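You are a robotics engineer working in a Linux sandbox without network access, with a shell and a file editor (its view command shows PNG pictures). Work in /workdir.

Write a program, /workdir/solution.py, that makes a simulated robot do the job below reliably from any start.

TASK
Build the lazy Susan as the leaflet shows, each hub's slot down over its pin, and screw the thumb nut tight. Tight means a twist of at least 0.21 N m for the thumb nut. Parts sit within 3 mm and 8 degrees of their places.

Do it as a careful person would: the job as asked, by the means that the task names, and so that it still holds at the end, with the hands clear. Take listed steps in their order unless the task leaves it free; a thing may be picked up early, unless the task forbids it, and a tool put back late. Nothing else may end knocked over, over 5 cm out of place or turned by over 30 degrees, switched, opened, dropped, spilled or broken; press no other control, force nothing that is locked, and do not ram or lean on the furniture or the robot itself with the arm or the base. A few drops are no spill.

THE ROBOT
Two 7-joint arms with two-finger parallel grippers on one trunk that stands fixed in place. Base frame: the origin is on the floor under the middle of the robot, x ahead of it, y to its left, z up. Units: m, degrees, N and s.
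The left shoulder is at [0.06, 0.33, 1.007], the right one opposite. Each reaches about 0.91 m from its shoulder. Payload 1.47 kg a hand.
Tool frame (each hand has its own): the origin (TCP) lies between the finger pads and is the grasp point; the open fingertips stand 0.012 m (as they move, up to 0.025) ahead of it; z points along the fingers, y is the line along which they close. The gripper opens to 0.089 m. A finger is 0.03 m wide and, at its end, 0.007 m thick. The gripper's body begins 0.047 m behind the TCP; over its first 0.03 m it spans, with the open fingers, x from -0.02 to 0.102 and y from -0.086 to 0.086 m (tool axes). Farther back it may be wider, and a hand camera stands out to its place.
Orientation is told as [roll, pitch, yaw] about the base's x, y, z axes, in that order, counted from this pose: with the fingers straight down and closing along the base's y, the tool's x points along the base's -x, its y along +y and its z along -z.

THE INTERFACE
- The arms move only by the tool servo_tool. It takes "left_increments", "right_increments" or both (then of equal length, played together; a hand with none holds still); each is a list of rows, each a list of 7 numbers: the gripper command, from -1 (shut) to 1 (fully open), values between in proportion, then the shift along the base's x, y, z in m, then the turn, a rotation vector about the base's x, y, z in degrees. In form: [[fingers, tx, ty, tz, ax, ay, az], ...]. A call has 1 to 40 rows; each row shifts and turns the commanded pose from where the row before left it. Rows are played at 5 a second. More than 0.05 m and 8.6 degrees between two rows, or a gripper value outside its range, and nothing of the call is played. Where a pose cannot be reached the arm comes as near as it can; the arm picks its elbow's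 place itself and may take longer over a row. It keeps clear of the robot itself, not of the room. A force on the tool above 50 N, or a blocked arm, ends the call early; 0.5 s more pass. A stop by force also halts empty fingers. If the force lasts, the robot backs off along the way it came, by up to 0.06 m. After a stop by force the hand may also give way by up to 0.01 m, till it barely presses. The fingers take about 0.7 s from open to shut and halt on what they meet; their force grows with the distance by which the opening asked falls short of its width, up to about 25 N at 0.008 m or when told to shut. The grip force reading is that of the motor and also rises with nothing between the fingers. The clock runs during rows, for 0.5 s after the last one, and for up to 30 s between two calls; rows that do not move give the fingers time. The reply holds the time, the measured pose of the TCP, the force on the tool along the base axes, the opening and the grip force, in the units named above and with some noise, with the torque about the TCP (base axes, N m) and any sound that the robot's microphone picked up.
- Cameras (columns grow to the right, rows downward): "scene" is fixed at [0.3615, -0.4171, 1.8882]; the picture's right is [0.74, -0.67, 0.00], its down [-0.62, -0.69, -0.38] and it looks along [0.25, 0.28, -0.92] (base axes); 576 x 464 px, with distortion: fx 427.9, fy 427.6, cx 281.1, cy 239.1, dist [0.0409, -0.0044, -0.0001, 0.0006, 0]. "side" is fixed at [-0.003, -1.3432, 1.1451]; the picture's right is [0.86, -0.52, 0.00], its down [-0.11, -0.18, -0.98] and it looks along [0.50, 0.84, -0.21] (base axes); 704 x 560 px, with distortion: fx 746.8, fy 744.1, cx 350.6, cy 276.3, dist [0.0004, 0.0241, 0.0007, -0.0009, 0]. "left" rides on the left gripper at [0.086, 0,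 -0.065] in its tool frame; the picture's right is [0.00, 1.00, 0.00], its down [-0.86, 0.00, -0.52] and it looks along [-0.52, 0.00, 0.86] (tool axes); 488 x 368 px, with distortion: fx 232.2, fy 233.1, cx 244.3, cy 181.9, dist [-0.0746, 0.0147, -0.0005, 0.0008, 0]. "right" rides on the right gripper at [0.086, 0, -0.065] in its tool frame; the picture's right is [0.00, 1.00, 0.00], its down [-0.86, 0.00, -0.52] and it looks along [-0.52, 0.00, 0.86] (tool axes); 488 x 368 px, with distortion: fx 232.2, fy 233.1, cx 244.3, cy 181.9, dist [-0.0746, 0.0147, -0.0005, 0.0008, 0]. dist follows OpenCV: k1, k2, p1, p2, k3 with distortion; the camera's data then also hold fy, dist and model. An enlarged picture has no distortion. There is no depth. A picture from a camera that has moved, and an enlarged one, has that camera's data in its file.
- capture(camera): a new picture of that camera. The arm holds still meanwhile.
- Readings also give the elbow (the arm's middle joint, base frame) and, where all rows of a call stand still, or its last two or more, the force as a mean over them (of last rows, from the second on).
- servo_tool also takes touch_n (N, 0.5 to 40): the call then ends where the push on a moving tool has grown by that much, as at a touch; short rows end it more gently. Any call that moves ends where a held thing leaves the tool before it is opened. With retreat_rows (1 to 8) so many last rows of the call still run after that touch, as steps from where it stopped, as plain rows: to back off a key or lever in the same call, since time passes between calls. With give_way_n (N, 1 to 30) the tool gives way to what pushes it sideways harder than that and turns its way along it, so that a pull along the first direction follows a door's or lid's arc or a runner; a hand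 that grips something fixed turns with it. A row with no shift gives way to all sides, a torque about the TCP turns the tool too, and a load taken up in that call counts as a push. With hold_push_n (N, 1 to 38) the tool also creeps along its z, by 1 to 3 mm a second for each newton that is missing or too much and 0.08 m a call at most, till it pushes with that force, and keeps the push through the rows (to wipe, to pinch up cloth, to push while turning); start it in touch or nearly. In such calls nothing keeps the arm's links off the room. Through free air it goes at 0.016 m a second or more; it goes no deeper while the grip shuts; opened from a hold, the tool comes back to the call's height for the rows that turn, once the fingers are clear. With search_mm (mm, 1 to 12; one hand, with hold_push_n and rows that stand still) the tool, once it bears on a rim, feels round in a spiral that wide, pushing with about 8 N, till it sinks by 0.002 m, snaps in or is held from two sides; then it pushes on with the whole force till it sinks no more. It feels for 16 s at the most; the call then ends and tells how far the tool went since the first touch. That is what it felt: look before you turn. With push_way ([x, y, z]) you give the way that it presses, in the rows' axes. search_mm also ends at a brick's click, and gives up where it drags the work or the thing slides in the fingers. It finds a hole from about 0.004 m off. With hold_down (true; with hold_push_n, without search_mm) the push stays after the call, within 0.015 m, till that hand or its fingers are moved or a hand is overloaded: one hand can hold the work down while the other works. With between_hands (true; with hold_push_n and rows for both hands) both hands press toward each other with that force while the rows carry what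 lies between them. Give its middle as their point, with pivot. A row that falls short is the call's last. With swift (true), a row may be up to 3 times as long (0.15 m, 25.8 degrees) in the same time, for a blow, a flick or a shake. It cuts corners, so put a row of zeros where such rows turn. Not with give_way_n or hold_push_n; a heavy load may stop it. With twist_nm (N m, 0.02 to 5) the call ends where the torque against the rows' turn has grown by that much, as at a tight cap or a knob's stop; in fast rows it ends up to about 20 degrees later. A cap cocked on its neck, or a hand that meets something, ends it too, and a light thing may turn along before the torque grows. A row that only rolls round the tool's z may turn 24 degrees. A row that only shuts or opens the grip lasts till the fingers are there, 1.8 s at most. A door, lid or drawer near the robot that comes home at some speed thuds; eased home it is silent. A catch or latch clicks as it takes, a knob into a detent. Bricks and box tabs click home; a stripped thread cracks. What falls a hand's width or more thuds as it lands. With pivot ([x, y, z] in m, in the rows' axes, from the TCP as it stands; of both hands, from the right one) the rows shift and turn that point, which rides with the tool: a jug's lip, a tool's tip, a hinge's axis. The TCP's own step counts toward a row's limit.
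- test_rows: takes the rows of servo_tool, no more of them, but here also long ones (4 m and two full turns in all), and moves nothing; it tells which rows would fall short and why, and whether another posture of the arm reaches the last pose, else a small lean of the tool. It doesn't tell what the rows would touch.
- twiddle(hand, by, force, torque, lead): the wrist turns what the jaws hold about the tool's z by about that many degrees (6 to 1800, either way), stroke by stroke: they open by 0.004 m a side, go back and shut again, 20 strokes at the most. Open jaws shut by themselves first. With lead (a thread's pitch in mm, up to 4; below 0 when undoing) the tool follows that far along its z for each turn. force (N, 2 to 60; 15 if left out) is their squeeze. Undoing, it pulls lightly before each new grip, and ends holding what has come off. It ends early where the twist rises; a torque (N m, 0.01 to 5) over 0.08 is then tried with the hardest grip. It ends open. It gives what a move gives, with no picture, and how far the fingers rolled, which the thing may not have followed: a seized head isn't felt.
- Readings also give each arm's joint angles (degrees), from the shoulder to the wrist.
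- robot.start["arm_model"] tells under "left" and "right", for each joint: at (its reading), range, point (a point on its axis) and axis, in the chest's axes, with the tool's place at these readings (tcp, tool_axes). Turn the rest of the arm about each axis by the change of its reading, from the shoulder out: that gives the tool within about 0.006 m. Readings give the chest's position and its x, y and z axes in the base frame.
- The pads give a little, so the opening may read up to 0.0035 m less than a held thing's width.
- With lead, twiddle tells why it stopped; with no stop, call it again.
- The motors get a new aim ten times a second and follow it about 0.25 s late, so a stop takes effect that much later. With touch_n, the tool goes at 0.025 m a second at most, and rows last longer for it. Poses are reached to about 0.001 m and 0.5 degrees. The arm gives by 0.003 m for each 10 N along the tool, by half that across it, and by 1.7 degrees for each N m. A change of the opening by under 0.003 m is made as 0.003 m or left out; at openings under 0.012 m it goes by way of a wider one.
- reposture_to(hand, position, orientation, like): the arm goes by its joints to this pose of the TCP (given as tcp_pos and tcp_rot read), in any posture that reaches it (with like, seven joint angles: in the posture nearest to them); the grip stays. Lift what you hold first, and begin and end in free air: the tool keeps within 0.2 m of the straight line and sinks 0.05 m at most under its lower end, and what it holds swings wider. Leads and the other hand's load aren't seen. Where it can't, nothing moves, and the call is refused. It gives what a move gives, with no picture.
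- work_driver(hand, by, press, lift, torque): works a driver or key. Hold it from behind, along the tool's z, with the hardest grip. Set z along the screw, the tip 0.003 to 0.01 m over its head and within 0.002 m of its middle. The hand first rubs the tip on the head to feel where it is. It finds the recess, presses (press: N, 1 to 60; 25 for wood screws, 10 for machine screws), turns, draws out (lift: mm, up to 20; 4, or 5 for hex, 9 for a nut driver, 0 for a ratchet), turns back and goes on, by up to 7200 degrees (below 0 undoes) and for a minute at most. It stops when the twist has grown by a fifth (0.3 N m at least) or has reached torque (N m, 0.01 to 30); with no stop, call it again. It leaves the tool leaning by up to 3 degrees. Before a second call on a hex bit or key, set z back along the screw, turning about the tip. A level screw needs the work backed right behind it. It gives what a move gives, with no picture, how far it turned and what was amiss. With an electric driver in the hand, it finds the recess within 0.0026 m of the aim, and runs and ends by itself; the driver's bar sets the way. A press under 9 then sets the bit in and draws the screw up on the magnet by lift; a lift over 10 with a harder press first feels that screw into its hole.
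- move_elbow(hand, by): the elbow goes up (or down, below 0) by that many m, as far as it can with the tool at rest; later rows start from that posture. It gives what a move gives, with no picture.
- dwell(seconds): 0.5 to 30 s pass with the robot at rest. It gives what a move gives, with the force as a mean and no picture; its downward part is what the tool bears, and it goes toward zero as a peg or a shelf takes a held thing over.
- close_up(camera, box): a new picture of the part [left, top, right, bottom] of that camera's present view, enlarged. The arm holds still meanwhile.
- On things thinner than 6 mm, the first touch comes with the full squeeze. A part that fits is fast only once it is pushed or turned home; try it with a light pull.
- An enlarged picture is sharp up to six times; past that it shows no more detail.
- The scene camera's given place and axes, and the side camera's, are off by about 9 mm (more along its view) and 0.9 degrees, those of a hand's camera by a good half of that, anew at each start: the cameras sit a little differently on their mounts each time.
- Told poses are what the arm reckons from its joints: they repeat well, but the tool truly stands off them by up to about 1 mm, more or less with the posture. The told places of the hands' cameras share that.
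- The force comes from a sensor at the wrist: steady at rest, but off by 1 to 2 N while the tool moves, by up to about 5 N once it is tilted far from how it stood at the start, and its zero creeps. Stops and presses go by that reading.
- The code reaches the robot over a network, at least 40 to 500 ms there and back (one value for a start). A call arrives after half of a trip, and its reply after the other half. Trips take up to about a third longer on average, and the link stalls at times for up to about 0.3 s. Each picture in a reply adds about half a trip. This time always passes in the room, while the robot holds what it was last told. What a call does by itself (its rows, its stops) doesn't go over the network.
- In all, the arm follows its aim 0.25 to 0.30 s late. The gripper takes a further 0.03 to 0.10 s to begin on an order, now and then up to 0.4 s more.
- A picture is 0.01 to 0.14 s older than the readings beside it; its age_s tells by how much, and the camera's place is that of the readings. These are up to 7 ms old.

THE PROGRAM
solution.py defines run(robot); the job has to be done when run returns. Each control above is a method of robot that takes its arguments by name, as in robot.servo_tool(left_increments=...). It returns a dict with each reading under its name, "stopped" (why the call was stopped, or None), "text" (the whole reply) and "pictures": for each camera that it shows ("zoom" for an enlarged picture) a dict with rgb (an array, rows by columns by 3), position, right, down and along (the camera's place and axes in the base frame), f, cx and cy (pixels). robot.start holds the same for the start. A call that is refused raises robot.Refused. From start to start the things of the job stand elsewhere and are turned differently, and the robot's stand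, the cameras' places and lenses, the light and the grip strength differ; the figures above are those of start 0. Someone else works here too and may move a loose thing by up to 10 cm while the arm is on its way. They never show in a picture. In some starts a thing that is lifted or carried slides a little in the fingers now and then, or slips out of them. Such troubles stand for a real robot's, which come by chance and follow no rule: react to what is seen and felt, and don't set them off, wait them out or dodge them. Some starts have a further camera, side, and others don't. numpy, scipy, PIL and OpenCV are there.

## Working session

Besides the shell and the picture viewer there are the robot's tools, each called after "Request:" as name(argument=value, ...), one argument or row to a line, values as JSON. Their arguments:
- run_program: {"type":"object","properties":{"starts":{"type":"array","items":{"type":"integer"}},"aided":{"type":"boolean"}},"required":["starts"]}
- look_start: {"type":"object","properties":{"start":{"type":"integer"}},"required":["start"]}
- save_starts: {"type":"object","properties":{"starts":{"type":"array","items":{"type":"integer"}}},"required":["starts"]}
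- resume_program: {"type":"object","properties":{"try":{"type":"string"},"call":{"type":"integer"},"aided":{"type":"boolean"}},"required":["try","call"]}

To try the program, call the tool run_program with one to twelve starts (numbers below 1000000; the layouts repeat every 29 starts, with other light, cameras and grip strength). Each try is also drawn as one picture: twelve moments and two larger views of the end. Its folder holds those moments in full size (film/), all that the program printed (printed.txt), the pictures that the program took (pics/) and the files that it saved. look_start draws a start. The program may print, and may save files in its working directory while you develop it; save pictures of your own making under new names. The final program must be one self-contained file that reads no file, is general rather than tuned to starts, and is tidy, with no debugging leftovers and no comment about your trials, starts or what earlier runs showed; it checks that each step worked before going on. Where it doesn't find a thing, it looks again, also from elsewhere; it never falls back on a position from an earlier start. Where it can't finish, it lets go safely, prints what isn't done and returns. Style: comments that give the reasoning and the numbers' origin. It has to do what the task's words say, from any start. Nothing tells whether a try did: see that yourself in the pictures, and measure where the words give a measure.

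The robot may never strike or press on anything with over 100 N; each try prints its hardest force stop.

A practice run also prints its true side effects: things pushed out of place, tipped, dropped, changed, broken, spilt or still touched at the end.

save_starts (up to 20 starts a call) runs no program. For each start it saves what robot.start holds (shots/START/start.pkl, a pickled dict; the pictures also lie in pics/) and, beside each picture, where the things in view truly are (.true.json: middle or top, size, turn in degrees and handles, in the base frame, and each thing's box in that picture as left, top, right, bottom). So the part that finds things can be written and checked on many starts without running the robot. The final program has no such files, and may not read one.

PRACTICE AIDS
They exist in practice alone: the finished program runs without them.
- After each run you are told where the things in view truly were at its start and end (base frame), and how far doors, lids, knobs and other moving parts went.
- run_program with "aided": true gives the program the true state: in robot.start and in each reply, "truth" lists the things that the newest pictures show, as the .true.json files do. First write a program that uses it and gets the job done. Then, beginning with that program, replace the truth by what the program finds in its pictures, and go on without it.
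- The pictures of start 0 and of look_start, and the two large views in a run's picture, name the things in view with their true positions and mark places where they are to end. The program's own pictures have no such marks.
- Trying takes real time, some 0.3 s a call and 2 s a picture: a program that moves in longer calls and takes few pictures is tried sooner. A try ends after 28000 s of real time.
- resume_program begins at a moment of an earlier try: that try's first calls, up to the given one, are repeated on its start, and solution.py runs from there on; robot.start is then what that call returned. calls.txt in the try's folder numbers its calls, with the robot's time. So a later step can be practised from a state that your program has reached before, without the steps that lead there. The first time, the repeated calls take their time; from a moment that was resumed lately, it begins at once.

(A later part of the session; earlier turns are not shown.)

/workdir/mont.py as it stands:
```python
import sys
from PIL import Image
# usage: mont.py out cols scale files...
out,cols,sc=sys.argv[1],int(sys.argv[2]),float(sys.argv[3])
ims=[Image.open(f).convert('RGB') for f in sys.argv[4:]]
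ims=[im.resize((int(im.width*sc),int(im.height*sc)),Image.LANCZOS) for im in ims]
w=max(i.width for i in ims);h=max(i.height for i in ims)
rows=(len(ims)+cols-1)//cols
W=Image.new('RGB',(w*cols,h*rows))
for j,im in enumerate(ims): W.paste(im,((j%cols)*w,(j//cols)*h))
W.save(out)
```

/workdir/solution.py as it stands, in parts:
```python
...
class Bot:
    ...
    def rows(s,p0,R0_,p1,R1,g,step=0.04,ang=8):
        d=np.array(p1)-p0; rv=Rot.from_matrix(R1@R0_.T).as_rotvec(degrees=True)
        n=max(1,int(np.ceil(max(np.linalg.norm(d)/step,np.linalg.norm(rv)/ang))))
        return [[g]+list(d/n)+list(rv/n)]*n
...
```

Request:
run_program(
  starts=[7],
  aided=true,
)

```text
start 7: the program ran to its end; ended at 24 s after 18 calls; force stops 0; side effects: none; picture: runs/005_start7/film.png
truly, at the start (base frame, m): carousel base middle [0.737, -0.105, 0.761], turned -92.0 degrees; carousel pole middle [0.558, -0.1, 0.759], turned 5.0 degrees; shelf pin middle [0.703, 0.054, 0.757], turned -76.0 degrees; shelf hub middle [0.569, 0.124, 0.751], turned -102.0 degrees; bearing ring middle [0.56, 0.191, 0.744], turned -76.0 degrees; carousel shelf middle [0.755, 0.225, 0.755], turned -90.0 degrees; shelf collar middle [0.582, 0.265, 0.747], turned -96.0 degrees; shelf pin middle [0.674, -0.264, 0.757], turned -82.0 degrees; shelf hub middle [0.57, -0.314, 0.751], turned -103.0 degrees; bearing ring middle [0.595, -0.383, 0.744], turned -70.0 degrees; carousel shelf middle [0.784, -0.453, 0.755], turned -81.0 degrees; shelf collar middle [0.542, -0.489, 0.747], turned -88.0 degrees; pivot plate middle [0.574, 0.392, 0.746], turned -112.0 degrees; thumb nut middle [0.581, -0.59, 0.747], turned -67.0 degrees; pole rest middle [0.559, -0.099, 0.749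], turned -85.0 degrees; pin rest middle [0.674, -0.263, 0.748], turned -82.0 degrees
truly, at the end (base frame, m): carousel base middle [0.737, -0.105, 0.761], turned -92.0 degrees; carousel pole middle [0.558, -0.1, 0.759], turned 5.0 degrees; shelf pin middle [0.703, 0.054, 0.757], turned -76.0 degrees; shelf hub middle [0.569, 0.124, 0.751], turned -102.0 degrees; bearing ring middle [0.56, 0.191, 0.744], turned -76.0 degrees; carousel shelf middle [0.755, 0.225, 0.755], turned -90.0 degrees; shelf collar middle [0.582, 0.265, 0.747], turned -96.0 degrees; shelf pin middle [0.674, -0.264, 0.757], turned -82.0 degrees; shelf hub middle [0.57, -0.314, 0.751], turned -103.0 degrees; bearing ring middle [0.595, -0.383, 0.744], turned -70.0 degrees; carousel shelf middle [0.784, -0.453, 0.755], turned -81.0 degrees; shelf collar middle [0.542, -0.489, 0.747], turned -88.0 degrees; pivot plate middle [0.574, 0.392, 0.746], turned -112.0 degrees; thumb nut middle [0.581, -0.59, 0.747], turned -67.0 degrees; pole rest middle [0.559, -0.099, 0.749], turned -85.0 degrees; pin rest middle [0.674, -0.263, 0.748], turned -82.0 degrees
right -> [ 0.5 -0.1  1. ] err mm [ 0.4 -0.4  0.9] deg 0.22 F [0.2, -0.1, 0.0] [88.6, 9.0, -64.8, 106.4, 8.5, 70.1, -158.7]
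time: 6.5
left_tcp_pos: [0.4698, 0.1197, 1.0999]
left_tcp_rot: [-0.2, -59.2, -89.9]
left_ft_force: [-0.5, -0.3, -0.2]
left_moment: [-0.01, -0.04, 0.07]
left_opening: 0.0888
left_grasp_force: 0.1
left_joint angles: [-1.7, -11.7, 3.1, 123.8, 62.0, 78.1, 71.4]
left_elbow: [0.052, 0.327, 1.305]
right_tcp_pos: [0.5001, -0.0999, 1.0003]
right_tcp_rot: [0.0, 0.0, -0.1]
right_ft_force: [-0.3, 0.1, -0.1]
right_moment: [0.0, -0.04, 0.0]
right_opening: 0.0888
right_grasp_force: 0.0
right_joint angles: [88.7, 8.7, -64.7, 106.7, 8.4, 69.7, -158.6]
right_elbow: [0.1091, -0.2649, 1.293]
chest position: [-0.0001, 0.0001, 1.007]
chest axes: [[1.0, 0.0, 0.0], [0.0, 1.0, 0.0], [0.0, 0.0, 1.0]]
right -> [ 0.5 -0.1  1. ] err mm [ 0.3 -0.3  0.5] deg 0.14 F [-0.1, 0.1, 0.0] [100.2, 17.2, -80.7, 106.3, 17.8, 71.6, -75.9]
-0.5 0.0221 0.1
0 0.0448 0.1
0.5 0.0669 0.0
1 0.0888 0.0
```

```bash
cd /workdir && P=runs/005_start7/pics; ls $P/*.png | xargs -n1 basename | tr '\n' ' '; python3 mont.py pics/a.png 3 1.3 $(ls $P/*zoom.png | sed -n '1p;2p;3p;5p;7p') $(ls $P/*right.png | tail -1)
```

```text
000_left.png 000_right.png 000_scene.png 000_side.png 004_left.png 005_zoom.png 007_zoom.png 008_right.png 011_zoom.png 013_zoom.png 016_zoom.png 018_zoom.png 021_zoom.png 022_side.png 
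```

View /workdir/pics/a.png

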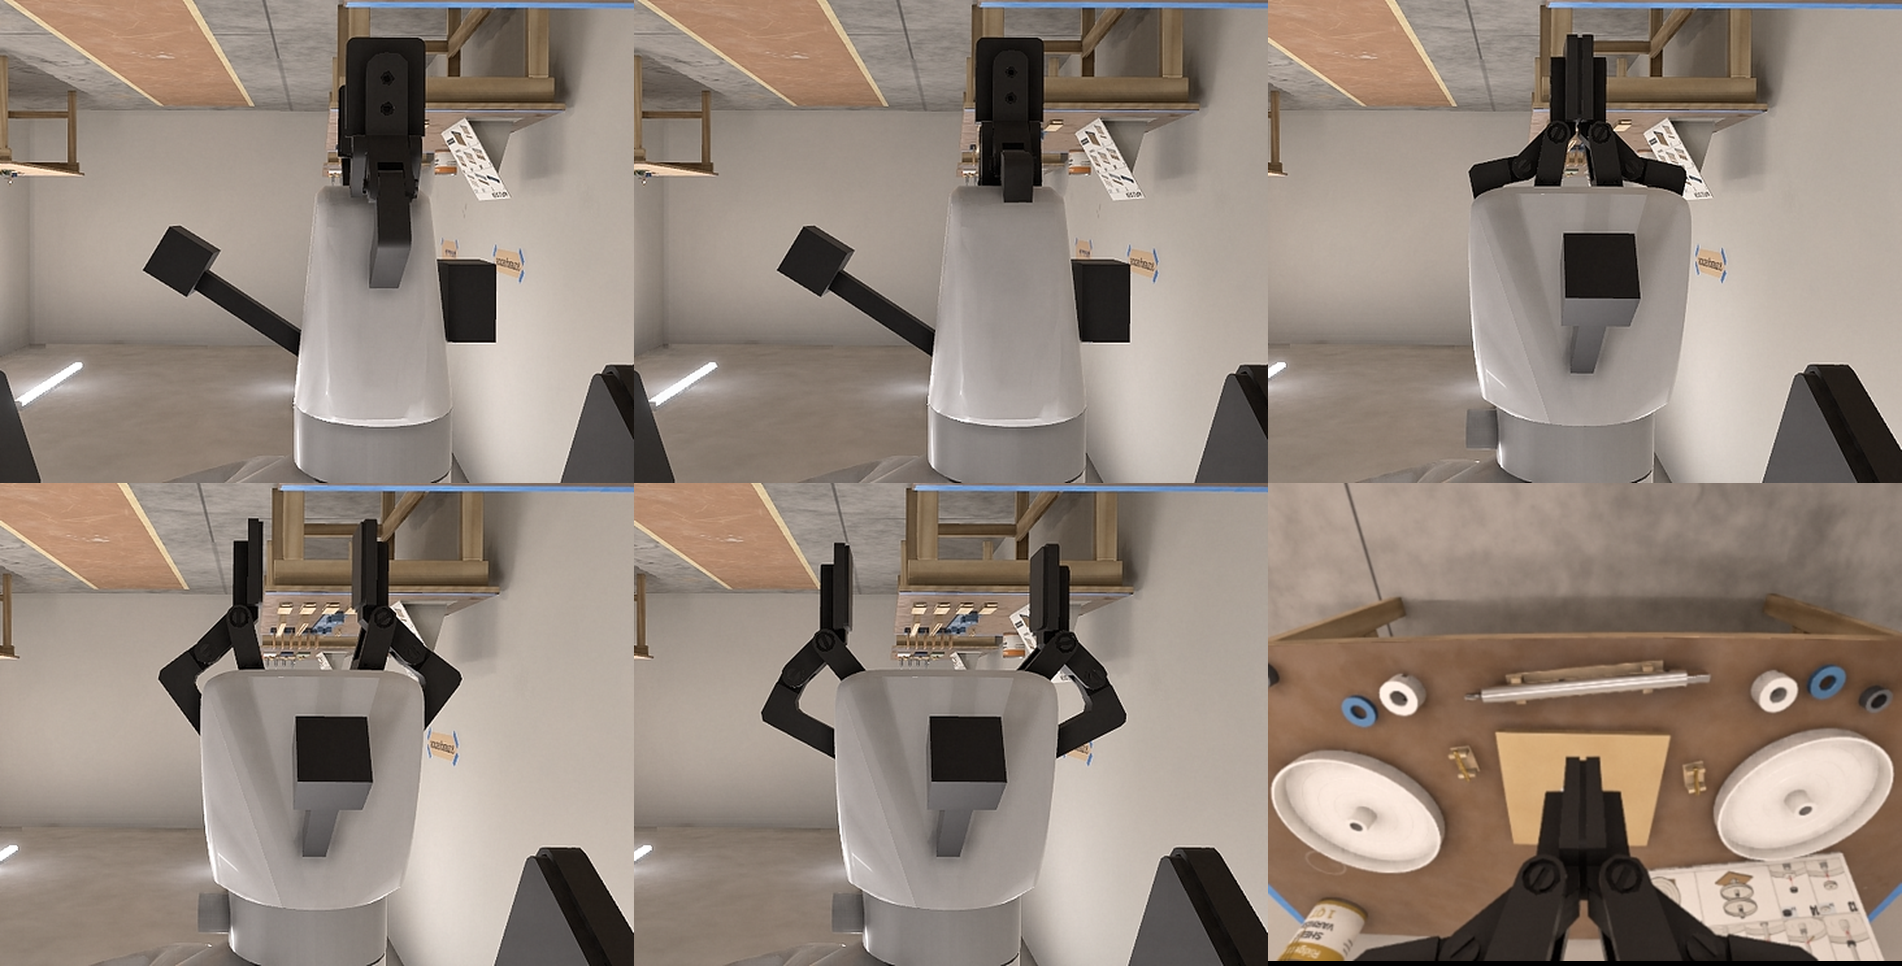

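```bash
cd /workdir && cat > dev/cam.py <<'E'
import json,numpy as np,cv2
def load(path):
    p=json.load(open(path.replace('.png','.json')))
    for k in('position','right','down','along','dist'):
        if k in p: p[k]=np.array(p[k],float)
    p['rgb']=cv2.imread(path)[:,:,::-1].copy()
    return p
def ray(p,u,v):
    return p['along']+(u-p['cx'])/p['f']*p['right']+(v-p['cy'])/p.get('fy',p['f'])*p['down']
def hit(p,u,v,axis,val):
    d=ray(p,u,v); t=(val-p['position'][axis])/d[axis]; return p['position']+t*d
E
python3 - <<'E'
import sys; sys.path.insert(0,'/workdir/dev')
from cam import *
np.set_printoptions(precision=4,suppress=True)
p=load('/workdir/runs/005_start7/pics/007_zoom.png')
def t(u,v,y): 
    q=hit(p,(u-634)/1.3,v/1.3,1,-0.10+y); return np.array([0.5-q[0],1.0-q[2]])
for n,u,v,y in [('tip',976,38,0.003),('tip',1042,38,0.003),('cam',808,226,0.012),('cam',842,250,0.012),('cam',777,270,0.012),('cam',815,294,0.012),('box',1130,262,0.015),('box',1130,341,0.015),('body',950,190,0.03),('body',1066,190,0.03),('fl',929,440,0),('fl',1086,440,0),('pad end',1042,120,0.003)]:
    print(n,t(u,v,y))
# parts
p=load('/workdir/runs/004_start7/pics/016_zoom.png')
for n,u,v in [('slot',1653-1464,528-372),('slot',1747-1464,530-372),('slot',1746-1464,569-372),('slot',1652-1464,566-372),('top l',1608-1464,543-372),('top r',1792-1464,543-372)]:
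    print(n,hit(p,u,v,2,0.782))
p=load('/workdir/runs/004_start7/pics/004_zoom.png')
for n,u,v,z in [('tang',728-488,124,0.767),('tang',860-488,112,0.767),('tang',861-488,151,0.767),('tang',731-488,163,0.767),('sh',722-488,86,.759),('sh',730-488,177,.759),('hole',621-488,97,0.76)]:
    print(n,hit(p,u,v,2,z))
p=load('/workdir/runs/004_start7/pics/011_zoom.png')
for n,u,v,z in [('stud',612-488,600-372,0.759),('stud base',709-488,597-372,0.759),('s',660-488,580-372,.759),('s',660-488,615-372,.759)]:
    print(n,hit(p,u,v,2,z))
p=load('/workdir/runs/004_start7/pics/008_zoom.png')
print('hole2',hit(p,1581-1464,143,2,0.76))
E
```

```text
tip [0.0185 0.0276]
tip [-0.0132  0.0276]
cam [ 0.0972 -0.0629]
cam [ 0.0813 -0.0741]
cam [ 0.1117 -0.0835]
cam [ 0.0939 -0.0947]
box [-0.0526 -0.0792]
box [-0.0527 -0.1158]
body [ 0.0308 -0.0467]
body [-0.0203 -0.0466]
fl [ 0.0408 -0.167 ]
fl [-0.0356 -0.1668]
pad end [-0.0134 -0.0118]
slot [ 0.7294 -0.1162  0.782 ]
slot [ 0.7298 -0.0972  0.782 ]
slot [ 0.7387 -0.0968  0.782 ]
slot [ 0.7381 -0.1163  0.782 ]
top l [ 0.7328 -0.1254  0.782 ]
top r [ 0.7327 -0.0879  0.782 ]
tang [0.5413 0.0099 0.767 ]
tang [0.5391 0.0344 0.767 ]
tang [0.5466 0.0352 0.767 ]
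tang [0.549  0.0104 0.767 ]
sh [0.5363 0.0087 0.759 ]
sh [0.555  0.0101 0.759 ]
hole [ 0.5381 -0.0108  0.76  ]
stud [ 0.567  -0.2361  0.759 ]
stud base [ 0.5665 -0.2151  0.759 ]
s [ 0.5624 -0.2255  0.759 ]
s [ 0.5707 -0.226   0.759 ]
hole2 [ 0.548  -0.1257  0.76  ]
```

```bash
cd /workdir && cat > dev/kin.py <<'E'
import numpy as np
from scipy.spatial.transform import Rotation as Rot
def rotv(v):
    a=np.linalg.norm(v)
    if a<1e-12: return np.eye(3)
    k=v/a; K=np.array([[0,-k[2],k[1]],[k[2],0,-k[0]],[-k[1],k[0],0]])
    return np.eye(3)+np.sin(a)*K+(1-np.cos(a))*K@K
class Arm:
    def __init__(s,start,h):
        m=start['arm_model'][h]; c=np.array(start['chest position'])
        s.q0=np.radians(m['at']); s.lim=np.radians(m['range'])
        s.pt=np.array(m['point'])+c; s.ax=np.array(m['axis']); s.ax/=np.linalg.norm(s.ax,axis=1)[:,None]
        s.tcp=np.array(m['tcp'])+c; s.R=np.array(m['tool_axes']).T
    def fk(s,q):
        R=np.eye(3); t=np.zeros(3); P=[];A=[]
        for i in range(7):
            P.append(R@s.pt[i]+t); A.append(R@s.ax[i])
            Ri=rotv(s.ax[i]*(q[i]-s.q0[i]))
            t=t+R@(s.pt[i]-Ri@s.pt[i]); R=R@Ri
        return R@s.tcp+t,R@s.R,np.array(P),np.array(A)
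    def ik(s,p,R,q,it=80,margin=0.03):
        q=np.array(q,float)
        for _ in range(it):
            p1,R1,P,A=s.fk(q)
            e=np.r_[p-p1,0.3*Rot.from_matrix(R@R1.T).as_rotvec()]
            if np.linalg.norm(e)<2e-4: break
            J=np.r_[np.cross(A,p1-P).T,0.3*A.T]
            dq=J.T@np.linalg.solve(J@J.T+1e-4*np.eye(6),e)
            dq*=min(1,0.4/np.abs(dq).max())
            q=np.clip(q+dq,s.lim[:,0]+margin,s.lim[:,1]-margin)
        return q,np.linalg.norm(e)
def tool(az,pitch):
    a,p=np.radians([az,pitch])
    z=np.array([np.sin(p)*np.cos(a),np.sin(p)*np.sin(a),-np.cos(p)])
    x=np.array([np.cos(p)*np.cos(a),np.cos(p)*np.sin(a),np.sin(p)])
    return np.c_[x,np.cross(z,x),z]
E
python3 - <<'E'
import sys; sys.path.insert(0,'/workdir/dev')
from kin import *
import pickle,json
np.set_printoptions(precision=3,suppress=True,linewidth=200)
st=pickle.load(open('/workdir/shots/0/start.pkl','rb'))
A={h:Arm(st,h) for h in('left','right')}
for h in A:
    p,R,P,ax=A[h].fk(np.zeros(7)); print(h,p,R); print(P); print(ax)
def wristdist(h,p,R):
    sh=A[h].pt[0]; c=p-0.2468*R[:,2]; d=c-sh; al=d@R[:,2]; pe=np.linalg.norm(d-al*R[:,2])
    return np.hypot(al,abs(pe-0.076))
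for i in range(29):
    T=json.load(open(f'/workdir/shots/{i}/pics/000_scene.true.json'))['things']
    b=[t for t in T if t['name']=='carousel base'][0]; c=np.array(b['centre']); c[2]=1.045
    out=[]
    for h in A:
        d=c-A[h].pt[0]; az=np.degrees(np.arctan2(d[1],d[0]))
        for a in (az,b['yaw']+90):
            R=tool(a,60); out+= [wristdist(h,c-0.015*R[:,2],R)]
        out+=[az]
    po=[t for t in T if t['name']=='carousel pole'][0]
    print(i,b['centre'][:2],b['yaw']+90,np.array(out),po['centre'],po['yaw'],po['foot_top_z'])
E
```

```text
left [-0.041  0.33   1.889] [[-1. -0. -0.]
 [ 0. -1. -0.]
 [-0. -0.  1.]]
[[ 0.06   0.33   1.007]
 [ 0.06   0.33   1.007]
 [ 0.06   0.33   1.3  ]
 [ 0.112  0.33   1.3  ]
 [ 0.035  0.33   1.643]
 [ 0.035  0.33   1.643]
 [-0.041  0.33   1.74 ]]
[[ 0.  0. -1.]
 [-0.  1.  0.]
 [ 0. -0. -1.]
 [ 0.  1.  0.]
 [ 0.  0. -1.]
 [ 0.  1.  0.]
 [ 0.  0. -1.]]
right [-0.041 -0.33   1.889] [[-1. -0. -0.]
 [ 0. -1.  0.]
 [-0.  0.  1.]]
[[ 0.06  -0.33   1.007]
 [ 0.06  -0.33   1.007]
 [ 0.06  -0.33   1.3  ]
 [ 0.112 -0.33   1.3  ]
 [ 0.035 -0.33   1.643]
 [ 0.035 -0.33   1.643]
 [-0.041 -0.33   1.74 ]]
[[ 0.  0.  1.]
 [ 0.  1.  0.]
 [-0. -0.  1.]
 [ 0.  1. -0.]
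 [-0.  0.  1.]
 [ 0.  1. -0.]
 [-0.  0.  1.]]
0 [0.764, -0.101] -12.0 [  0.57    0.581 -31.487   0.487   0.515  18.004] [0.545, -0.105, 0.759] -2.0 [0.749, 0.77]
1 [0.754, -0.104] -5.0 [  0.563   0.585 -32.032   0.476   0.493  18.023] [0.573, -0.097, 0.759] -3.0 [0.749, 0.77]
2 [0.8, -0.095] 8.0 [  0.598   0.641 -29.881   0.522   0.525  17.604] [0.592, -0.101, 0.759] -1.0 [0.749, 0.77]
3 [0.786, -0.094] 7.0 [  0.585   0.628 -30.298   0.509   0.513  17.993] [0.571, -0.081, 0.759] -6.0 [0.749, 0.77]
4 [0.74, -0.125] 0.0 [  0.563   0.598 -33.799   0.457   0.466  16.761] [0.559, -0.077, 0.759] -2.0 [0.749, 0.77]
5 [0.734, -0.117] -2.0 [  0.554   0.584 -33.564   0.454   0.466  17.522] [0.563, -0.062, 0.759] -9.0 [0.749, 0.77]
6 [0.735, -0.097] -9.0 [  0.544   0.56  -32.329   0.461   0.486  19.029] [0.554, -0.12, 0.759] 2.0 [0.749, 0.77]
7 [0.737, -0.105] -2.0 [  0.55    0.579 -32.734   0.46    0.473  18.369] [0.558, -0.1, 0.759] 5.0 [0.749, 0.77]
8 [0.736, -0.095] -4.0 [  0.544   0.568 -32.17    0.463   0.479  19.154] [0.547, -0.082, 0.759] 3.0 [0.749, 0.77]
9 [0.749, -0.108] 1.0 [  0.561   0.596 -32.456   0.471   0.479  17.844] [0.571, -0.113, 0.759] -4.0 [0.749, 0.77]
10 [0.737, -0.098] -2.0 [  0.546   0.574 -32.313   0.462   0.476  18.901] [0.568, -0.143, 0.759] 5.0 [0.749, 0.77]
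11 [0.802, -0.084] 6.0 [  0.594   0.631 -29.171   0.527   0.531  18.328] [0.574, -0.121, 0.759] 7.0 [0.749, 0.77]
12 [0.72, -0.075] 0.0 [  0.52    0.551 -31.547   0.455   0.469  21.11 ] [0.573, -0.131, 0.759] -1.0 [0.749, 0.77]
13 [0.736, -0.083] -4.0 [  0.538   0.56  -31.435   0.466   0.485  20.057] [0.557, -0.118, 0.759] 5.0 [0.749, 0.77]
14 [0.753, -0.083] -2.0 [  0.552   0.577 -30.805   0.482   0.496  19.602] [0.553, -0.128, 0.759] 1.0 [0.749, 0.77]
15 [0.765, -0.097] -9.0 [  0.569   0.583 -31.214   0.489   0.512  18.274] [0.56, -0.106, 0.759] -3.0 [0.749, 0.77]
16 [0.724, -0.109] 2.0 [  0.541   0.58  -33.482   0.447   0.455  18.394] [0.571, -0.102, 0.759] 4.0 [0.749, 0.77]
17 [0.774, -0.105] -7.0 [  0.581   0.598 -31.363   0.495   0.513  17.476] [0.572, -0.128, 0.759] -8.0 [0.749, 0.77]
18 [0.782, -0.096] 9.0 [  0.583   0.631 -30.554   0.505   0.507  17.943] [0.564, -0.07, 0.759] 0.0 [0.749, 0.77]
19 [0.789, -0.094] 2.0 [  0.588   0.619 -30.195   0.512   0.519  17.924] [0.557, -0.14, 0.759] -1.0 [0.749, 0.77]
20 [0.772, -0.109] -4.0 [  0.581   0.604 -31.669   0.492   0.505  17.229] [0.55, -0.118, 0.759] 1.0 [0.749, 0.77]
21 [0.802, -0.106] 2.0 [  0.605   0.636 -30.45    0.521   0.527  16.784] [0.588, -0.111, 0.759] 0.0 [0.749, 0.77]
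22 [0.753, -0.102] -4.0 [  0.562   0.585 -31.95    0.476   0.491  18.197] [0.552, -0.081, 0.759] 3.0 [0.749, 0.77]
23 [0.728, -0.105] 5.0 [  0.542   0.588 -33.084   0.452   0.458  18.599] [0.565, -0.06, 0.759] -4.0 [0.749, 0.77]
24 [0.766, -0.099] -14.0 [  0.571   0.579 -31.297   0.489   0.522  18.103] [0.571, -0.126, 0.759] -6.0 [0.749, 0.77]
25 [0.729, -0.099] -1.0 [  0.54    0.571 -32.682   0.455   0.467  19.034] [0.563, -0.125, 0.759] 1.0 [0.749, 0.77]
26 [0.741, -0.1] 0.0 [  0.551   0.582 -32.281   0.466   0.476  18.647] [0.555, -0.08, 0.759] 2.0 [0.749, 0.77]
27 [0.776, -0.109] 7.0 [  0.584   0.63  -31.525   0.495   0.498  17.139] [0.576, -0.129, 0.759] -4.0 [0.749, 0.77]
28 [0.787, -0.09] 8.0 [  0.584   0.628 -30.028   0.511   0.514  18.255] [0.567, -0.098, 0.759] 8.0 [0.749, 0.77]
```

```bash
cd /workdir && python3 - <<'E'
import sys; sys.path.insert(0,'/workdir/dev')
from kin import *
import pickle,json
np.set_printoptions(precision=0,suppress=True,linewidth=200)
st=pickle.load(open('/workdir/shots/0/start.pkl','rb'))
A={h:Arm(st,h) for h in('left','right')}
def show(h,p,R,seeds):
    for s in seeds:
        q,e=A[h].ik(np.array(p),R,np.radians(s))
        P=A[h].fk(q)[2]
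        print(h,p,np.degrees(q),'err %.4f'%e,'elbow %.2f %.2f %.2f'%tuple(P[3]),'wrist %.2f %.2f %.2f'%tuple(P[4]))
S=[[0,20,0,100,0,0,0],[0,20,0,100,0,-30,0],[0,20,0,100,170,30,170]]
for p,az in [((0.55,-0.3,0.765),0),((0.55,-0.6,0.765),-25),((0.87,-0.45,0.78),-8),((0.76,-0.1,0.82),18),((0.76,-0.1,1.05),18),((0.76,-0.1,0.82),-10),((0.72,-0.1,1.03),63),((0.72,-0.1,1.03),-27)]:
    show('right',p,tool(az,60),S[:1])
for p,az in [((0.55,0.3,0.765),0),((0.55,0.06,0.765),-25),((0.8,0.25,0.78),-8),((0.76,-0.1,0.92),-30),((0.76,-0.1,1.05),-30),((0.76,-0.1,0.92),5)]:
    show('left',p,tool(az,60),S[:1])
E
```

```text
right (0.55, -0.3, 0.765) [ 10.  46.  -3. 148.   6. -74.   4.] err 0.0002 elbow 0.30 -0.29 1.17 wrist 0.30 -0.31 0.82
right (0.55, -0.6, 0.765) [-23.  48. -10. 136.  -9. -64.   8.] err 0.0001 elbow 0.29 -0.43 1.17 wrist 0.32 -0.50 0.82
right (0.87, -0.45, 0.78) [-10.  70.   2.  71.   1. -22.  -3.] err 0.0001 elbow 0.35 -0.38 1.06 wrist 0.62 -0.41 0.84
right (0.76, -0.1, 0.82) [ 18.  51.   0. 102.   1. -33.  -1.] err 0.0000 elbow 0.31 -0.25 1.15 wrist 0.52 -0.18 0.88
right (0.76, -0.1, 1.05) [ 18.  24.  -1. 104.  -3.  -7.   3.] err 0.0001 elbow 0.22 -0.28 1.25 wrist 0.52 -0.18 1.11
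right (0.76, -0.1, 0.82) [ 66.  70. -52.  97.  29. -10.  37.] err 0.0000 elbow 0.22 -0.09 1.08 wrist 0.51 -0.10 0.89
right (0.72, -0.1, 1.03) [-46.  52.  76.  99.  -2.  22. -59.] err 0.0000 elbow 0.26 -0.47 1.18 wrist 0.56 -0.28 1.12
right (0.72, -0.1, 1.03) [ 83.  52. -75.  97.  -1.  26.  63.] err 0.0000 elbow 0.14 -0.10 1.18 wrist 0.48 -0.06 1.12
left (0.55, 0.3, 0.765) [ 10.  46.  -3. 148.   6. -74.   4.] err 0.0002 elbow 0.30 0.29 1.17 wrist 0.30 0.31 0.82
left (0.55, 0.06, 0.765) [ 23.  48.  10. 136.   9. -64.  -8.] err 0.0001 elbow 0.29 0.23 1.17 wrist 0.32 0.16 0.82
left (0.8, 0.25, 0.78) [  2.  59.   4.  96.  -2. -35.  -3.] err 0.0000 elbow 0.34 0.32 1.11 wrist 0.55 0.28 0.84
left (0.76, -0.1, 0.92) [ 35.  52.  -5.  80.  -2. -12.   6.] err 0.0001 elbow 0.28 0.18 1.15 wrist 0.55 0.03 0.98
left (0.76, -0.1, 1.05) [32. 40. -2. 77. -7.  3.  8.] err 0.0001 elbow 0.26 0.21 1.20 wrist 0.55 0.04 1.11
left (0.76, -0.1, 0.92) [ 69.  72. -61.  67.  12.  20.  56.] err 0.0000 elbow 0.20 0.08 1.07 wrist 0.52 -0.06 1.01
```

```bash
cd /workdir && cat > dev/lib1.py <<'E'
import numpy as np, pickle, cv2
from scipy.spatial.transform import Rotation as Rot
np.set_printoptions(precision=4,suppress=True,linewidth=200)
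R0=np.diag([-1.,1.,-1.])
def rz(d): return Rot.from_euler('z',d,degrees=True).as_matrix()
def ry(d): return Rot.from_euler('y',d,degrees=True).as_matrix()
def rx(d): return Rot.from_euler('x',d,degrees=True).as_matrix()
def rpy2R(a): return Rot.from_euler('xyz',a,degrees=True).as_matrix()@R0
def rpy(R): return [float(v) for v in Rot.from_matrix(R@R0.T).as_euler('xyz',degrees=True)]
def rvec(R): return Rot.from_matrix(R).as_rotvec(degrees=True)
def proj(p,P):
    d=np.array(P)-p['position']
    x=d@p['right']/(d@p['along']); y=d@p['down']/(d@p['along'])
    r2=x*x+y*y; k=p.get('dist',[0]*5)
    s=1+k[0]*r2+k[1]*r2*r2
    return np.array([p['cx']+p['f']*x*s, p['cy']+p.get('fy',p['f'])*y*s])
def gval(w): return float(np.clip(w/0.0445-1,-1,1))
class Bot:
    def __init__(s,robot):
        s.r=robot; s.last=robot.start; s.log=[]
        s.g={h:(-1.0 if s.last[h+'_grasp_force']>5 else gval(s.last[h+'_opening'])) for h in('left','right')}
        s.cmd={h:s.pose(h) for h in s.g}
        s.arm={h:Arm(MODEL,h) for h in s.g}
    def pose(s,h): return np.array(s.last[h+'_tcp_pos']), rpy2R(s.last[h+'_tcp_rot'])
    def say(s,h,tag=''):
        p1,Rb=s.pose(h); p,R=s.cmd[h]; L=s.last
        print(tag,h,'t',L['time'],p1,'err',np.round((p1-p)*1e3,1),np.round(rvec(Rb@R.T),1),'F',L[h+'_ft_force'],'M',L[h+'_moment'],'o',L[h+'_opening'],L[h+'_grasp_force'],np.round(L[h+'_joint angles']).astype(int),L['stopped'] or '')
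        ex=[l for l in L['text'].split('\n') if not l.startswith(('left_','right_','time','chest')) and 'joints allow' not in l]
        if ex: print('   ',ex)
    def play(s,h,rows,**k):
        for i in range(0,len(rows),40):
            s.last=s.r.servo_tool(**{h+'_increments':[[float(v) for v in r] for r in rows[i:i+40]]},**k)
            if s.last['stopped']: s.cmd[h]=s.pose(h); break
        return s.last
    def move(s,h,p,R=None,g=None,step=0.04,ang=8,hold=0,quiet=False,**k):
        p0,Ra=s.cmd[h]
        if g is not None: s.g[h]=g
        if R is None: R=Ra
        d=np.array(p)-p0; rv=rvec(R@Ra.T)
        n=max(1,int(np.ceil(max(np.linalg.norm(d)/step,np.linalg.norm(rv)/ang))))
        s.cmd[h]=(np.array(p,float),R)
        s.play(h,[[s.g[h]]+list(d/n)+list(rv/n)]*n+[[s.g[h],0,0,0,0,0,0]]*hold,**k)
        if not quiet: s.say(h)
        return s.last
    def by(s,h,d,**k): return s.move(h,s.cmd[h][0]+np.array(d),**k)
    def grip(s,h,w,n=2):
        s.g[h]=gval(w); s.play(h,[[s.g[h],0,0,0,0,0,0]]*n); s.say(h,'grip')
    def repo(s,h,p,R,seed=(0,20,0,100,0,0,0)):
        q,e=s.arm[h].ik(np.array(p),R,np.radians(seed))
        s.last=s.r.reposture_to(hand=h,position=[float(v) for v in p],orientation=rpy(R),like=[float(v) for v in np.degrees(q)])
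        s.cmd[h]=(np.array(p,float),R); s.say(h,'repo')
    def keep(s,pic,cam,tag):
        pic=dict(pic); pic['cam']=cam; pic['tag']=tag
        pic['state']={k:v for k,v in s.last.items() if k not in('pictures','text','arm_model')}
        s.log.append(pic); return pic
    def cap(s,cam,tag=''):
        r=s.r.capture(camera=cam); return s.keep(r['pictures'][cam],cam,tag)
    def box(s,cam,box,tag=''):
        r=s.r.close_up(camera=cam,box=[float(b) for b in box]); return s.keep(r['pictures']['zoom'],cam,tag)
    def nominal(s,h):
        p,R=s.pose(h); c,sn=0.8563,0.5165
        return dict(position=p+R@[0.086,0,-0.065],right=R[:,1],down=R@[-c,0,-sn],along=R@[-sn,0,c],f=232.2,fy=233.1,cx=244.3,cy=181.9,dist=[-0.0746,0.0147])
    def zoom(s,cam,P,half,tag=''):
        pic=s.nominal(cam); u=proj(pic,P); H,W=368,488
        w=half*pic['f']/((np.array(P)-pic['position'])@pic['along']); h=w*H/W
        u=np.clip(u,[w,h],[W-w,H-h])
        return s.box(cam,[u[0]-w,u[1]-h,u[0]+w,u[1]+h],tag)
    def dump(s): pickle.dump(s.log,open('log.pkl','wb'))
def things(t,name): return sorted([x for x in t if x['name']==name],key=lambda x:-x['centre'][1])
E
python3 - <<'E'
import pickle
st=pickle.load(open('/workdir/shots/0/start.pkl','rb'))
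open('/workdir/dev/model.py','w').write('MODEL='+repr({'arm_model':st['arm_model'],'chest position':st['chest position']})+'\n')
E
cat > mk.sh <<'E'
#!/bin/bash
cat dev/model.py dev/kin.py dev/lib1.py - > solution.py
E
chmod +x mk.sh; ./mk.sh <<'E'
def run(robot):
    b=Bot(robot); T=robot.start['truth']
    base=np.array(things(T,'carousel base')[0]['centre']); base[2]=0.782
    b.repo('left',[0.55,0.30,1.0],tool(0,60))
    b.repo('right',[0.55,-0.30,1.0],tool(0,60))
    for h,az in(('right',18),('left',-30)):
        home=b.cmd[h]
        R=tool(az,60)
        b.move(h,base+[-0.03,0,0.06],R)
        b.cap(h,'open'); b.box(h,[60,200,260,351],'fl'); b.box(h,[228,200,428,351],'fr')
        b.zoom(h,base,0.05,'mv')
        for d in([-0.03,0.07,0.06],[-0.03,-0.07,0.06],[-0.1,0,0.06],[-0.1,0,0.16],[-0.01,0,0.035]):
            b.move(h,base+d,R); b.zoom(h,base,0.05,'mv')
        for da,pi,ro in((25,60,0),(-25,60,0),(0,35,0),(0,55,40),(0,55,-40)):
            R2=tool(az+da,pi)@rz(ro)
            b.move(h,base+[0,0,0.03]-0.05*R2[:,2],R2); b.zoom(h,base,0.05,'mv')
        b.move(h,base+[-0.06,0,0.06],R)
        for w in(0.044,0.02,0.0):
            b.grip(h,w); b.box(h,[124,170,364,351],'f%g'%w)
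        b.grip(h,0.089)
        if h=='right':
            for d in [[0,0,0]]+[[0.0002,0,0]]*4+[[-0.0002,0,0]]*4+[[0,0.0002,0]]*4+[[0,-0.0004,0]]*2+[[0,0,0.0003]]*3+[[0,0,-0.0003]]*3: b.by(h,d)
        b.move(h,*home)
    b.dump()
E
```

```text
(no output)
```

Request:
run_program(
  starts=[7],
  aided=true,
)

```text
start 7: the program ran to its end; ended at 111 s after 91 calls; force stops 0; side effects: none; picture: runs/006_start7/film.png
truly, at the start (base frame, m): carousel base middle [0.737, -0.105, 0.761], turned -92.0 degrees; carousel pole middle [0.558, -0.1, 0.759], turned 5.0 degrees; shelf pin middle [0.703, 0.054, 0.757], turned -76.0 degrees; shelf hub middle [0.569, 0.124, 0.751], turned -102.0 degrees; bearing ring middle [0.56, 0.191, 0.744], turned -76.0 degrees; carousel shelf middle [0.755, 0.225, 0.755], turned -90.0 degrees; shelf collar middle [0.582, 0.265, 0.747], turned -96.0 degrees; shelf pin middle [0.674, -0.264, 0.757], turned -82.0 degrees; shelf hub middle [0.57, -0.314, 0.751], turned -103.0 degrees; bearing ring middle [0.595, -0.383, 0.744], turned -70.0 degrees; carousel shelf middle [0.784, -0.453, 0.755], turned -81.0 degrees; shelf collar middle [0.542, -0.489, 0.747], turned -88.0 degrees; pivot plate middle [0.574, 0.392, 0.746], turned -112.0 degrees; thumb nut middle [0.581, -0.59, 0.747], turned -67.0 degrees; pole rest middle [0.559, -0.099, 0.749], turned -85.0 degrees; pin rest middle [0.674, -0.263, 0.748], turned -82.0 degrees
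truly, at the end (base frame, m): carousel base middle [0.737, -0.105, 0.761], turned -92.0 degrees; carousel pole middle [0.558, -0.1, 0.759], turned 5.0 degrees; shelf pin middle [0.703, 0.054, 0.757], turned -76.0 degrees; shelf hub middle [0.569, 0.124, 0.751], turned -102.0 degrees; bearing ring middle [0.56, 0.191, 0.744], turned -76.0 degrees; carousel shelf middle [0.755, 0.225, 0.755], turned -90.0 degrees; shelf collar middle [0.582, 0.265, 0.747], turned -96.0 degrees; shelf pin middle [0.674, -0.264, 0.757], turned -82.0 degrees; shelf hub middle [0.57, -0.314, 0.751], turned -103.0 degrees; bearing ring middle [0.595, -0.383, 0.744], turned -70.0 degrees; carousel shelf middle [0.784, -0.453, 0.755], turned -81.0 degrees; shelf collar middle [0.542, -0.489, 0.747], turned -88.0 degrees; pivot plate middle [0.574, 0.392, 0.746], turned -112.0 degrees; thumb nut middle [0.581, -0.59, 0.747], turned -67.0 degrees; pin rest middle [0.674, -0.263, 0.748], turned -82.0 degrees; pole rest middle [0.559, -0.099, 0.749], turned -85.0 degrees
0.08] o 0.0888 0.1 [ 22  50  10 102   6 -31 -13] 
 left t 76.0 [ 0.7071 -0.174   0.8416] err [ 0.1  1.  -0.4] [-0.2  0.1 -0. ] F [-0.4, -0.3, 0.3] M [0.03, 0.0, 0.07] o 0.0888 0.0 [ 49  63  -9  74  30 -16 -14] 
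 left t 77.8 [ 0.6363 -0.1047  0.8417] err [-0.7  0.3 -0.3] [-0.2  0.  -0. ] F [-0.4, -0.5, -0.1] M [0.01, -0.04, 0.08] o 0.0888 0.0 [ 40  47   3 105  21 -34 -13] 
 left t 79.6 [ 0.6373 -0.1037  0.9416] err [ 0.3  1.3 -0.4] [-0.2  0.1 -0. ] F [-0.2, -0.4, 0.1] M [0.02, -0.02, 0.07] o 0.0888 0.1 [ 46  34  -3 108  28 -23 -18] 
 left t 81.7 [ 0.7269 -0.1043  0.8166] err [-0.1  0.7 -0.4] [-0.3  0.  -0. ] F [-0.5, -0.5, 0.0] M [0.03, -0.03, 0.09] o 0.0888 0.0 [ 34  61   4  83  15 -24 -14] 
 left t 84.5 [ 0.6946 -0.0999  0.837 ] err [ 0.7  1.3 -0. ] [-0.1  0.2 -0.2] F [-0.4, -0.5, 0.1] M [0.03, -0.01, 0.07] o 0.0888 0.0 [ 84  82 -63  83  68   5   9] 
 left t 88.0 [ 0.7115 -0.0708  0.8365] err [-0.7 -1.3 -0.5] [0.1 0.  0.1] F [-0.3, -0.5, 0.1] M [0.04, -0.02, 0.07] o 0.0888 0.1 [ -8  66  46  91 -29 -11 -27] 
 left t 91.0 [ 0.7131 -0.09    0.8532] err [0.9 0.7 0.2] [-0.1 -0.2  0. ] F [-0.3, -0.4, 0.0] M [0.04, -0.03, 0.04] o 0.0888 0.0 [33 49  0 79 -5 17  7] 
 left t 94.2 [ 0.7022 -0.0839  0.8401] err [ 0.7  0.6 -0.6] [-0.1 -0.1 -0.1] F [-0.3, -0.6, 0.2] M [0.05, -0.01, 0.07] o 0.0888 0.0 [ 44  52 -20  94 -21 -21  -6] 
 left t 97.7 [ 0.7024 -0.0844  0.8396] err [ 0.9  0.1 -1.1] [-0.3  0.   0. ] F [-0.5, -0.6, 0.1] M [0.05, -0.02, 0.1] o 0.0888 0.1 [ 35  50   0  94  13 -20  31] 
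 left t 100.0 [ 0.6768 -0.1044  0.8408] err [-0.2  0.6 -1.2] [-0.2 -0.1 -0.1] F [-0.6, -0.3, 0.2] M [0.02, -0.03, 0.07] o 0.0888 0.1 [ 48  52 -14  98   3 -28  11] 
grip left t 101.6 [ 0.6772 -0.1043  0.8409] err [ 0.2  0.7 -1.1] [-0.3 -0.1 -0. ] F [-0.4, -0.4, -0.1] M [0.01, -0.05, 0.07] o 0.0437 0.1 [ 48  52 -14  98   3 -28  11] 
grip left t 103.4 [ 0.6772 -0.1043  0.841 ] err [ 0.2  0.7 -1. ] [-0.3 -0.1 -0. ] F [-0.5, -0.3, -0.1] M [0.0, -0.05, 0.07] o 0.0196 0.1 [ 48  52 -14  98   3 -28  11] 
grip left t 105.4 [ 0.6772 -0.1043  0.841 ] err [ 0.2  0.7 -1. ] [-0.3 -0.1 -0. ] F [-0.5, -0.4, -0.1] M [0.01, -0.05, 0.07] o 0.0 22.4 [ 48  52 -14  98   3 -28  11] 
grip left t 107.5 [ 0.6772 -0.1043  0.841 ] err [ 0.2  0.7 -1. ] [-0.3 -0.1 -0. ] F [-0.5, -0.5, -0.1] M [0.01, -0.05, 0.08] o 0.0888 0.0 [ 48  52 -14  98   3 -28  11] 
 left t 110.7 [0.5496 0.2995 0.9996] err [-0.4 -0.5 -0.4] [-0.2 -0.1 -0.4] F [-0.4, -0.4, 0.1] M [0.01, -0.01, 0.04] o 0.0888 0.0 [ 50 -14 -33 157  36 -32 -30]
```

```bash
cd /workdir && ls runs/006_start7; grep -n "right t" runs/006_start7/printed.txt | sed -n '1,3p;18,42p' | cut -c1-130; python3 - <<'E'
import pickle,cv2,numpy as np
L=pickle.load(open('/workdir/runs/006_start7/log.pkl','rb'))
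ims=[p['rgb'][:366,:488] for p in L]
print([(p['tag'],p['rgb'].shape[0]) for p in L][:18])
sel=[0,1,2,3,7,9,11,12,14,15,16,17]
cv2.imwrite('/workdir/pics/a.png',np.vstack([np.hstack([cv2.resize(ims[i],(488,366)) for i in sel[r*4:r*4+4]]) for r in range(3)])[:,:,::-1])
E
```

```text
calls.txt
film
film.png
log.pkl
pics
printed.txt
solution.py
2:repo right t 6.9 [ 0.55   -0.3006  1.    ] err [ 0.  -0.6  0. ] [ 0.1 -0.1  0.1] F [0.0, 0.0, -0.1] M [0.0, -0.04, 0.01] o 0.088
3: right t 9.3 [ 0.7066 -0.1044  0.8423] err [-0.4  0.6  0.3] [-0.3  0.1 -0.2] F [-0.2, -0.1, 0.0] M [0.01, -0.03, 0.02] o 0.0888 
4: right t 11.9 [ 0.7072 -0.0351  0.8426] err [ 0.2 -0.1  0.6] [-0.1  0.2 -0.1] F [-0.4, 0.1, 0.0] M [-0.02, -0.06, 0.0] o 0.0888 
19: right t 45.5 [ 0.6769 -0.1045  0.8426] err [-0.1  0.5  0.6] [ 0.1  0.2 -0. ] F [0.1, -0.2, -0.3] M [0.04, -0.06, 0.02] o 0.088
20: right t 46.5 [ 0.6778 -0.1043  0.8429] err [0.6 0.7 0.9] [ 0.   0.2 -0.1] F [0.0, -0.1, -0.2] M [0.02, -0.05, 0.01] o 0.0888 0
21: right t 47.5 [ 0.6776 -0.1043  0.8427] err [0.2 0.7 0.7] [ 0.1  0.2 -0. ] F [-0.1, 0.0, -0.1] M [0.01, -0.04, 0.0] o 0.0888 0.
22: right t 48.5 [ 0.6777 -0.1043  0.8428] err [0.1 0.7 0.8] [ 0.1  0.2 -0. ] F [0.0, -0.2, -0.1] M [0.02, -0.03, 0.02] o 0.0888 0
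23: right t 49.5 [ 0.6777 -0.1044  0.8428] err [-0.1  0.6  0.8] [ 0.1  0.2 -0. ] F [-0.1, -0.1, -0.1] M [0.02, -0.05, 0.01] o 0.08
24: right t 50.5 [ 0.6777 -0.1043  0.8428] err [0.1 0.7 0.8] [ 0.1  0.2 -0. ] F [0.0, -0.1, -0.1] M [0.02, -0.03, 0.01] o 0.0888 0
25: right t 51.5 [ 0.6777 -0.1043  0.8428] err [0.3 0.7 0.8] [ 0.1  0.2 -0. ] F [-0.1, -0.1, -0.1] M [0.02, -0.04, 0.0] o 0.0888 0
26: right t 52.5 [ 0.6777 -0.1043  0.8428] err [0.5 0.7 0.8] [ 0.1  0.2 -0. ] F [0.1, 0.1, -0.2] M [0.01, -0.04, -0.01] o 0.0888 0
27: right t 53.5 [ 0.6777 -0.1043  0.8428] err [0.7 0.7 0.8] [ 0.1  0.2 -0. ] F [0.0, -0.1, -0.1] M [0.02, -0.04, 0.01] o 0.0888 0
28: right t 54.5 [ 0.6777 -0.1043  0.8428] err [0.7 0.5 0.8] [ 0.1  0.2 -0. ] F [-0.2, 0.0, -0.1] M [0.02, -0.06, 0.0] o 0.0888 0.
29: right t 55.5 [ 0.6765 -0.1031  0.8428] err [-0.5  1.5  0.8] [ 0.1  0.2 -0. ] F [0.0, -0.1, -0.2] M [0.02, -0.04, 0.01] o 0.088
30: right t 56.6 [ 0.6767 -0.1033  0.8429] err [-0.3  1.1  0.9] [ 0.1  0.2 -0. ] F [-0.1, -0.1, -0.2] M [0.03, -0.06, 0.01] o 0.08
31: right t 57.6 [ 0.6767 -0.1033  0.8429] err [-0.3  0.9  0.9] [ 0.1  0.2 -0. ] F [-0.1, -0.2, -0.1] M [0.02, -0.05, 0.01] o 0.08
32: right t 58.6 [ 0.6767 -0.1034  0.8429] err [-0.3  1.2  0.9] [ 0.1  0.2 -0. ] F [-0.1, 0.0, -0.2] M [0.01, -0.06, 0.0] o 0.0888
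33: right t 59.6 [ 0.6766 -0.1045  0.8427] err [-0.4  0.5  0.7] [ 0.1  0.2 -0. ] F [-0.2, 0.0, 0.0] M [0.01, -0.04, 0.0] o 0.0888 
34: right t 60.5 [ 0.6766 -0.1044  0.8428] err [-0.4  0.6  0.5] [ 0.1  0.2 -0. ] F [-0.1, -0.1, -0.2] M [0.02, -0.06, 0.0] o 0.088
35: right t 61.5 [ 0.6766 -0.1044  0.8428] err [-0.4  0.6  0.2] [ 0.1  0.2 -0. ] F [0.0, -0.1, 0.0] M [0.01, -0.02, 0.02] o 0.0888
36: right t 62.5 [ 0.6766 -0.1044  0.8428] err [-0.4  0.6 -0.1] [ 0.1  0.2 -0. ] F [-0.1, -0.1, -0.2] M [0.02, -0.06, 0.01] o 0.08
37: right t 63.5 [ 0.6766 -0.1044  0.8428] err [-0.4  0.6  0.2] [ 0.1  0.2 -0. ] F [0.0, -0.2, 0.0] M [0.02, -0.03, 0.03] o 0.0888
38: right t 64.5 [ 0.6766 -0.1044  0.8428] err [-0.4  0.6  0.5] [ 0.1  0.2 -0. ] F [-0.1, 0.0, -0.1] M [0.01, -0.04, 0.0] o 0.0888
39: right t 65.5 [ 0.6766 -0.1044  0.8428] err [-0.4  0.6  0.8] [ 0.1  0.2 -0. ] F [0.0, -0.1, -0.2] M [0.01, -0.05, 0.02] o 0.088
40: right t 68.1 [ 0.5498 -0.2997  0.999 ] err [-0.2  0.3 -1. ] [-0.   0.1  0.1] F [0.1, -0.3, -0.2] M [0.03, -0.04, 0.04] o 0.088
[('open', 368), ('fl', 372), ('fr', 372), ('mv', 372), ('mv', 372), ('mv', 372), ('mv', 372), ('mv', 372), ('mv', 372), ('mv', 372), ('mv', 372), ('mv', 372), ('mv', 372), ('mv', 372), ('f0.044', 372), ('f0.02', 372), ('f0', 372), ('open', 368)]
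```

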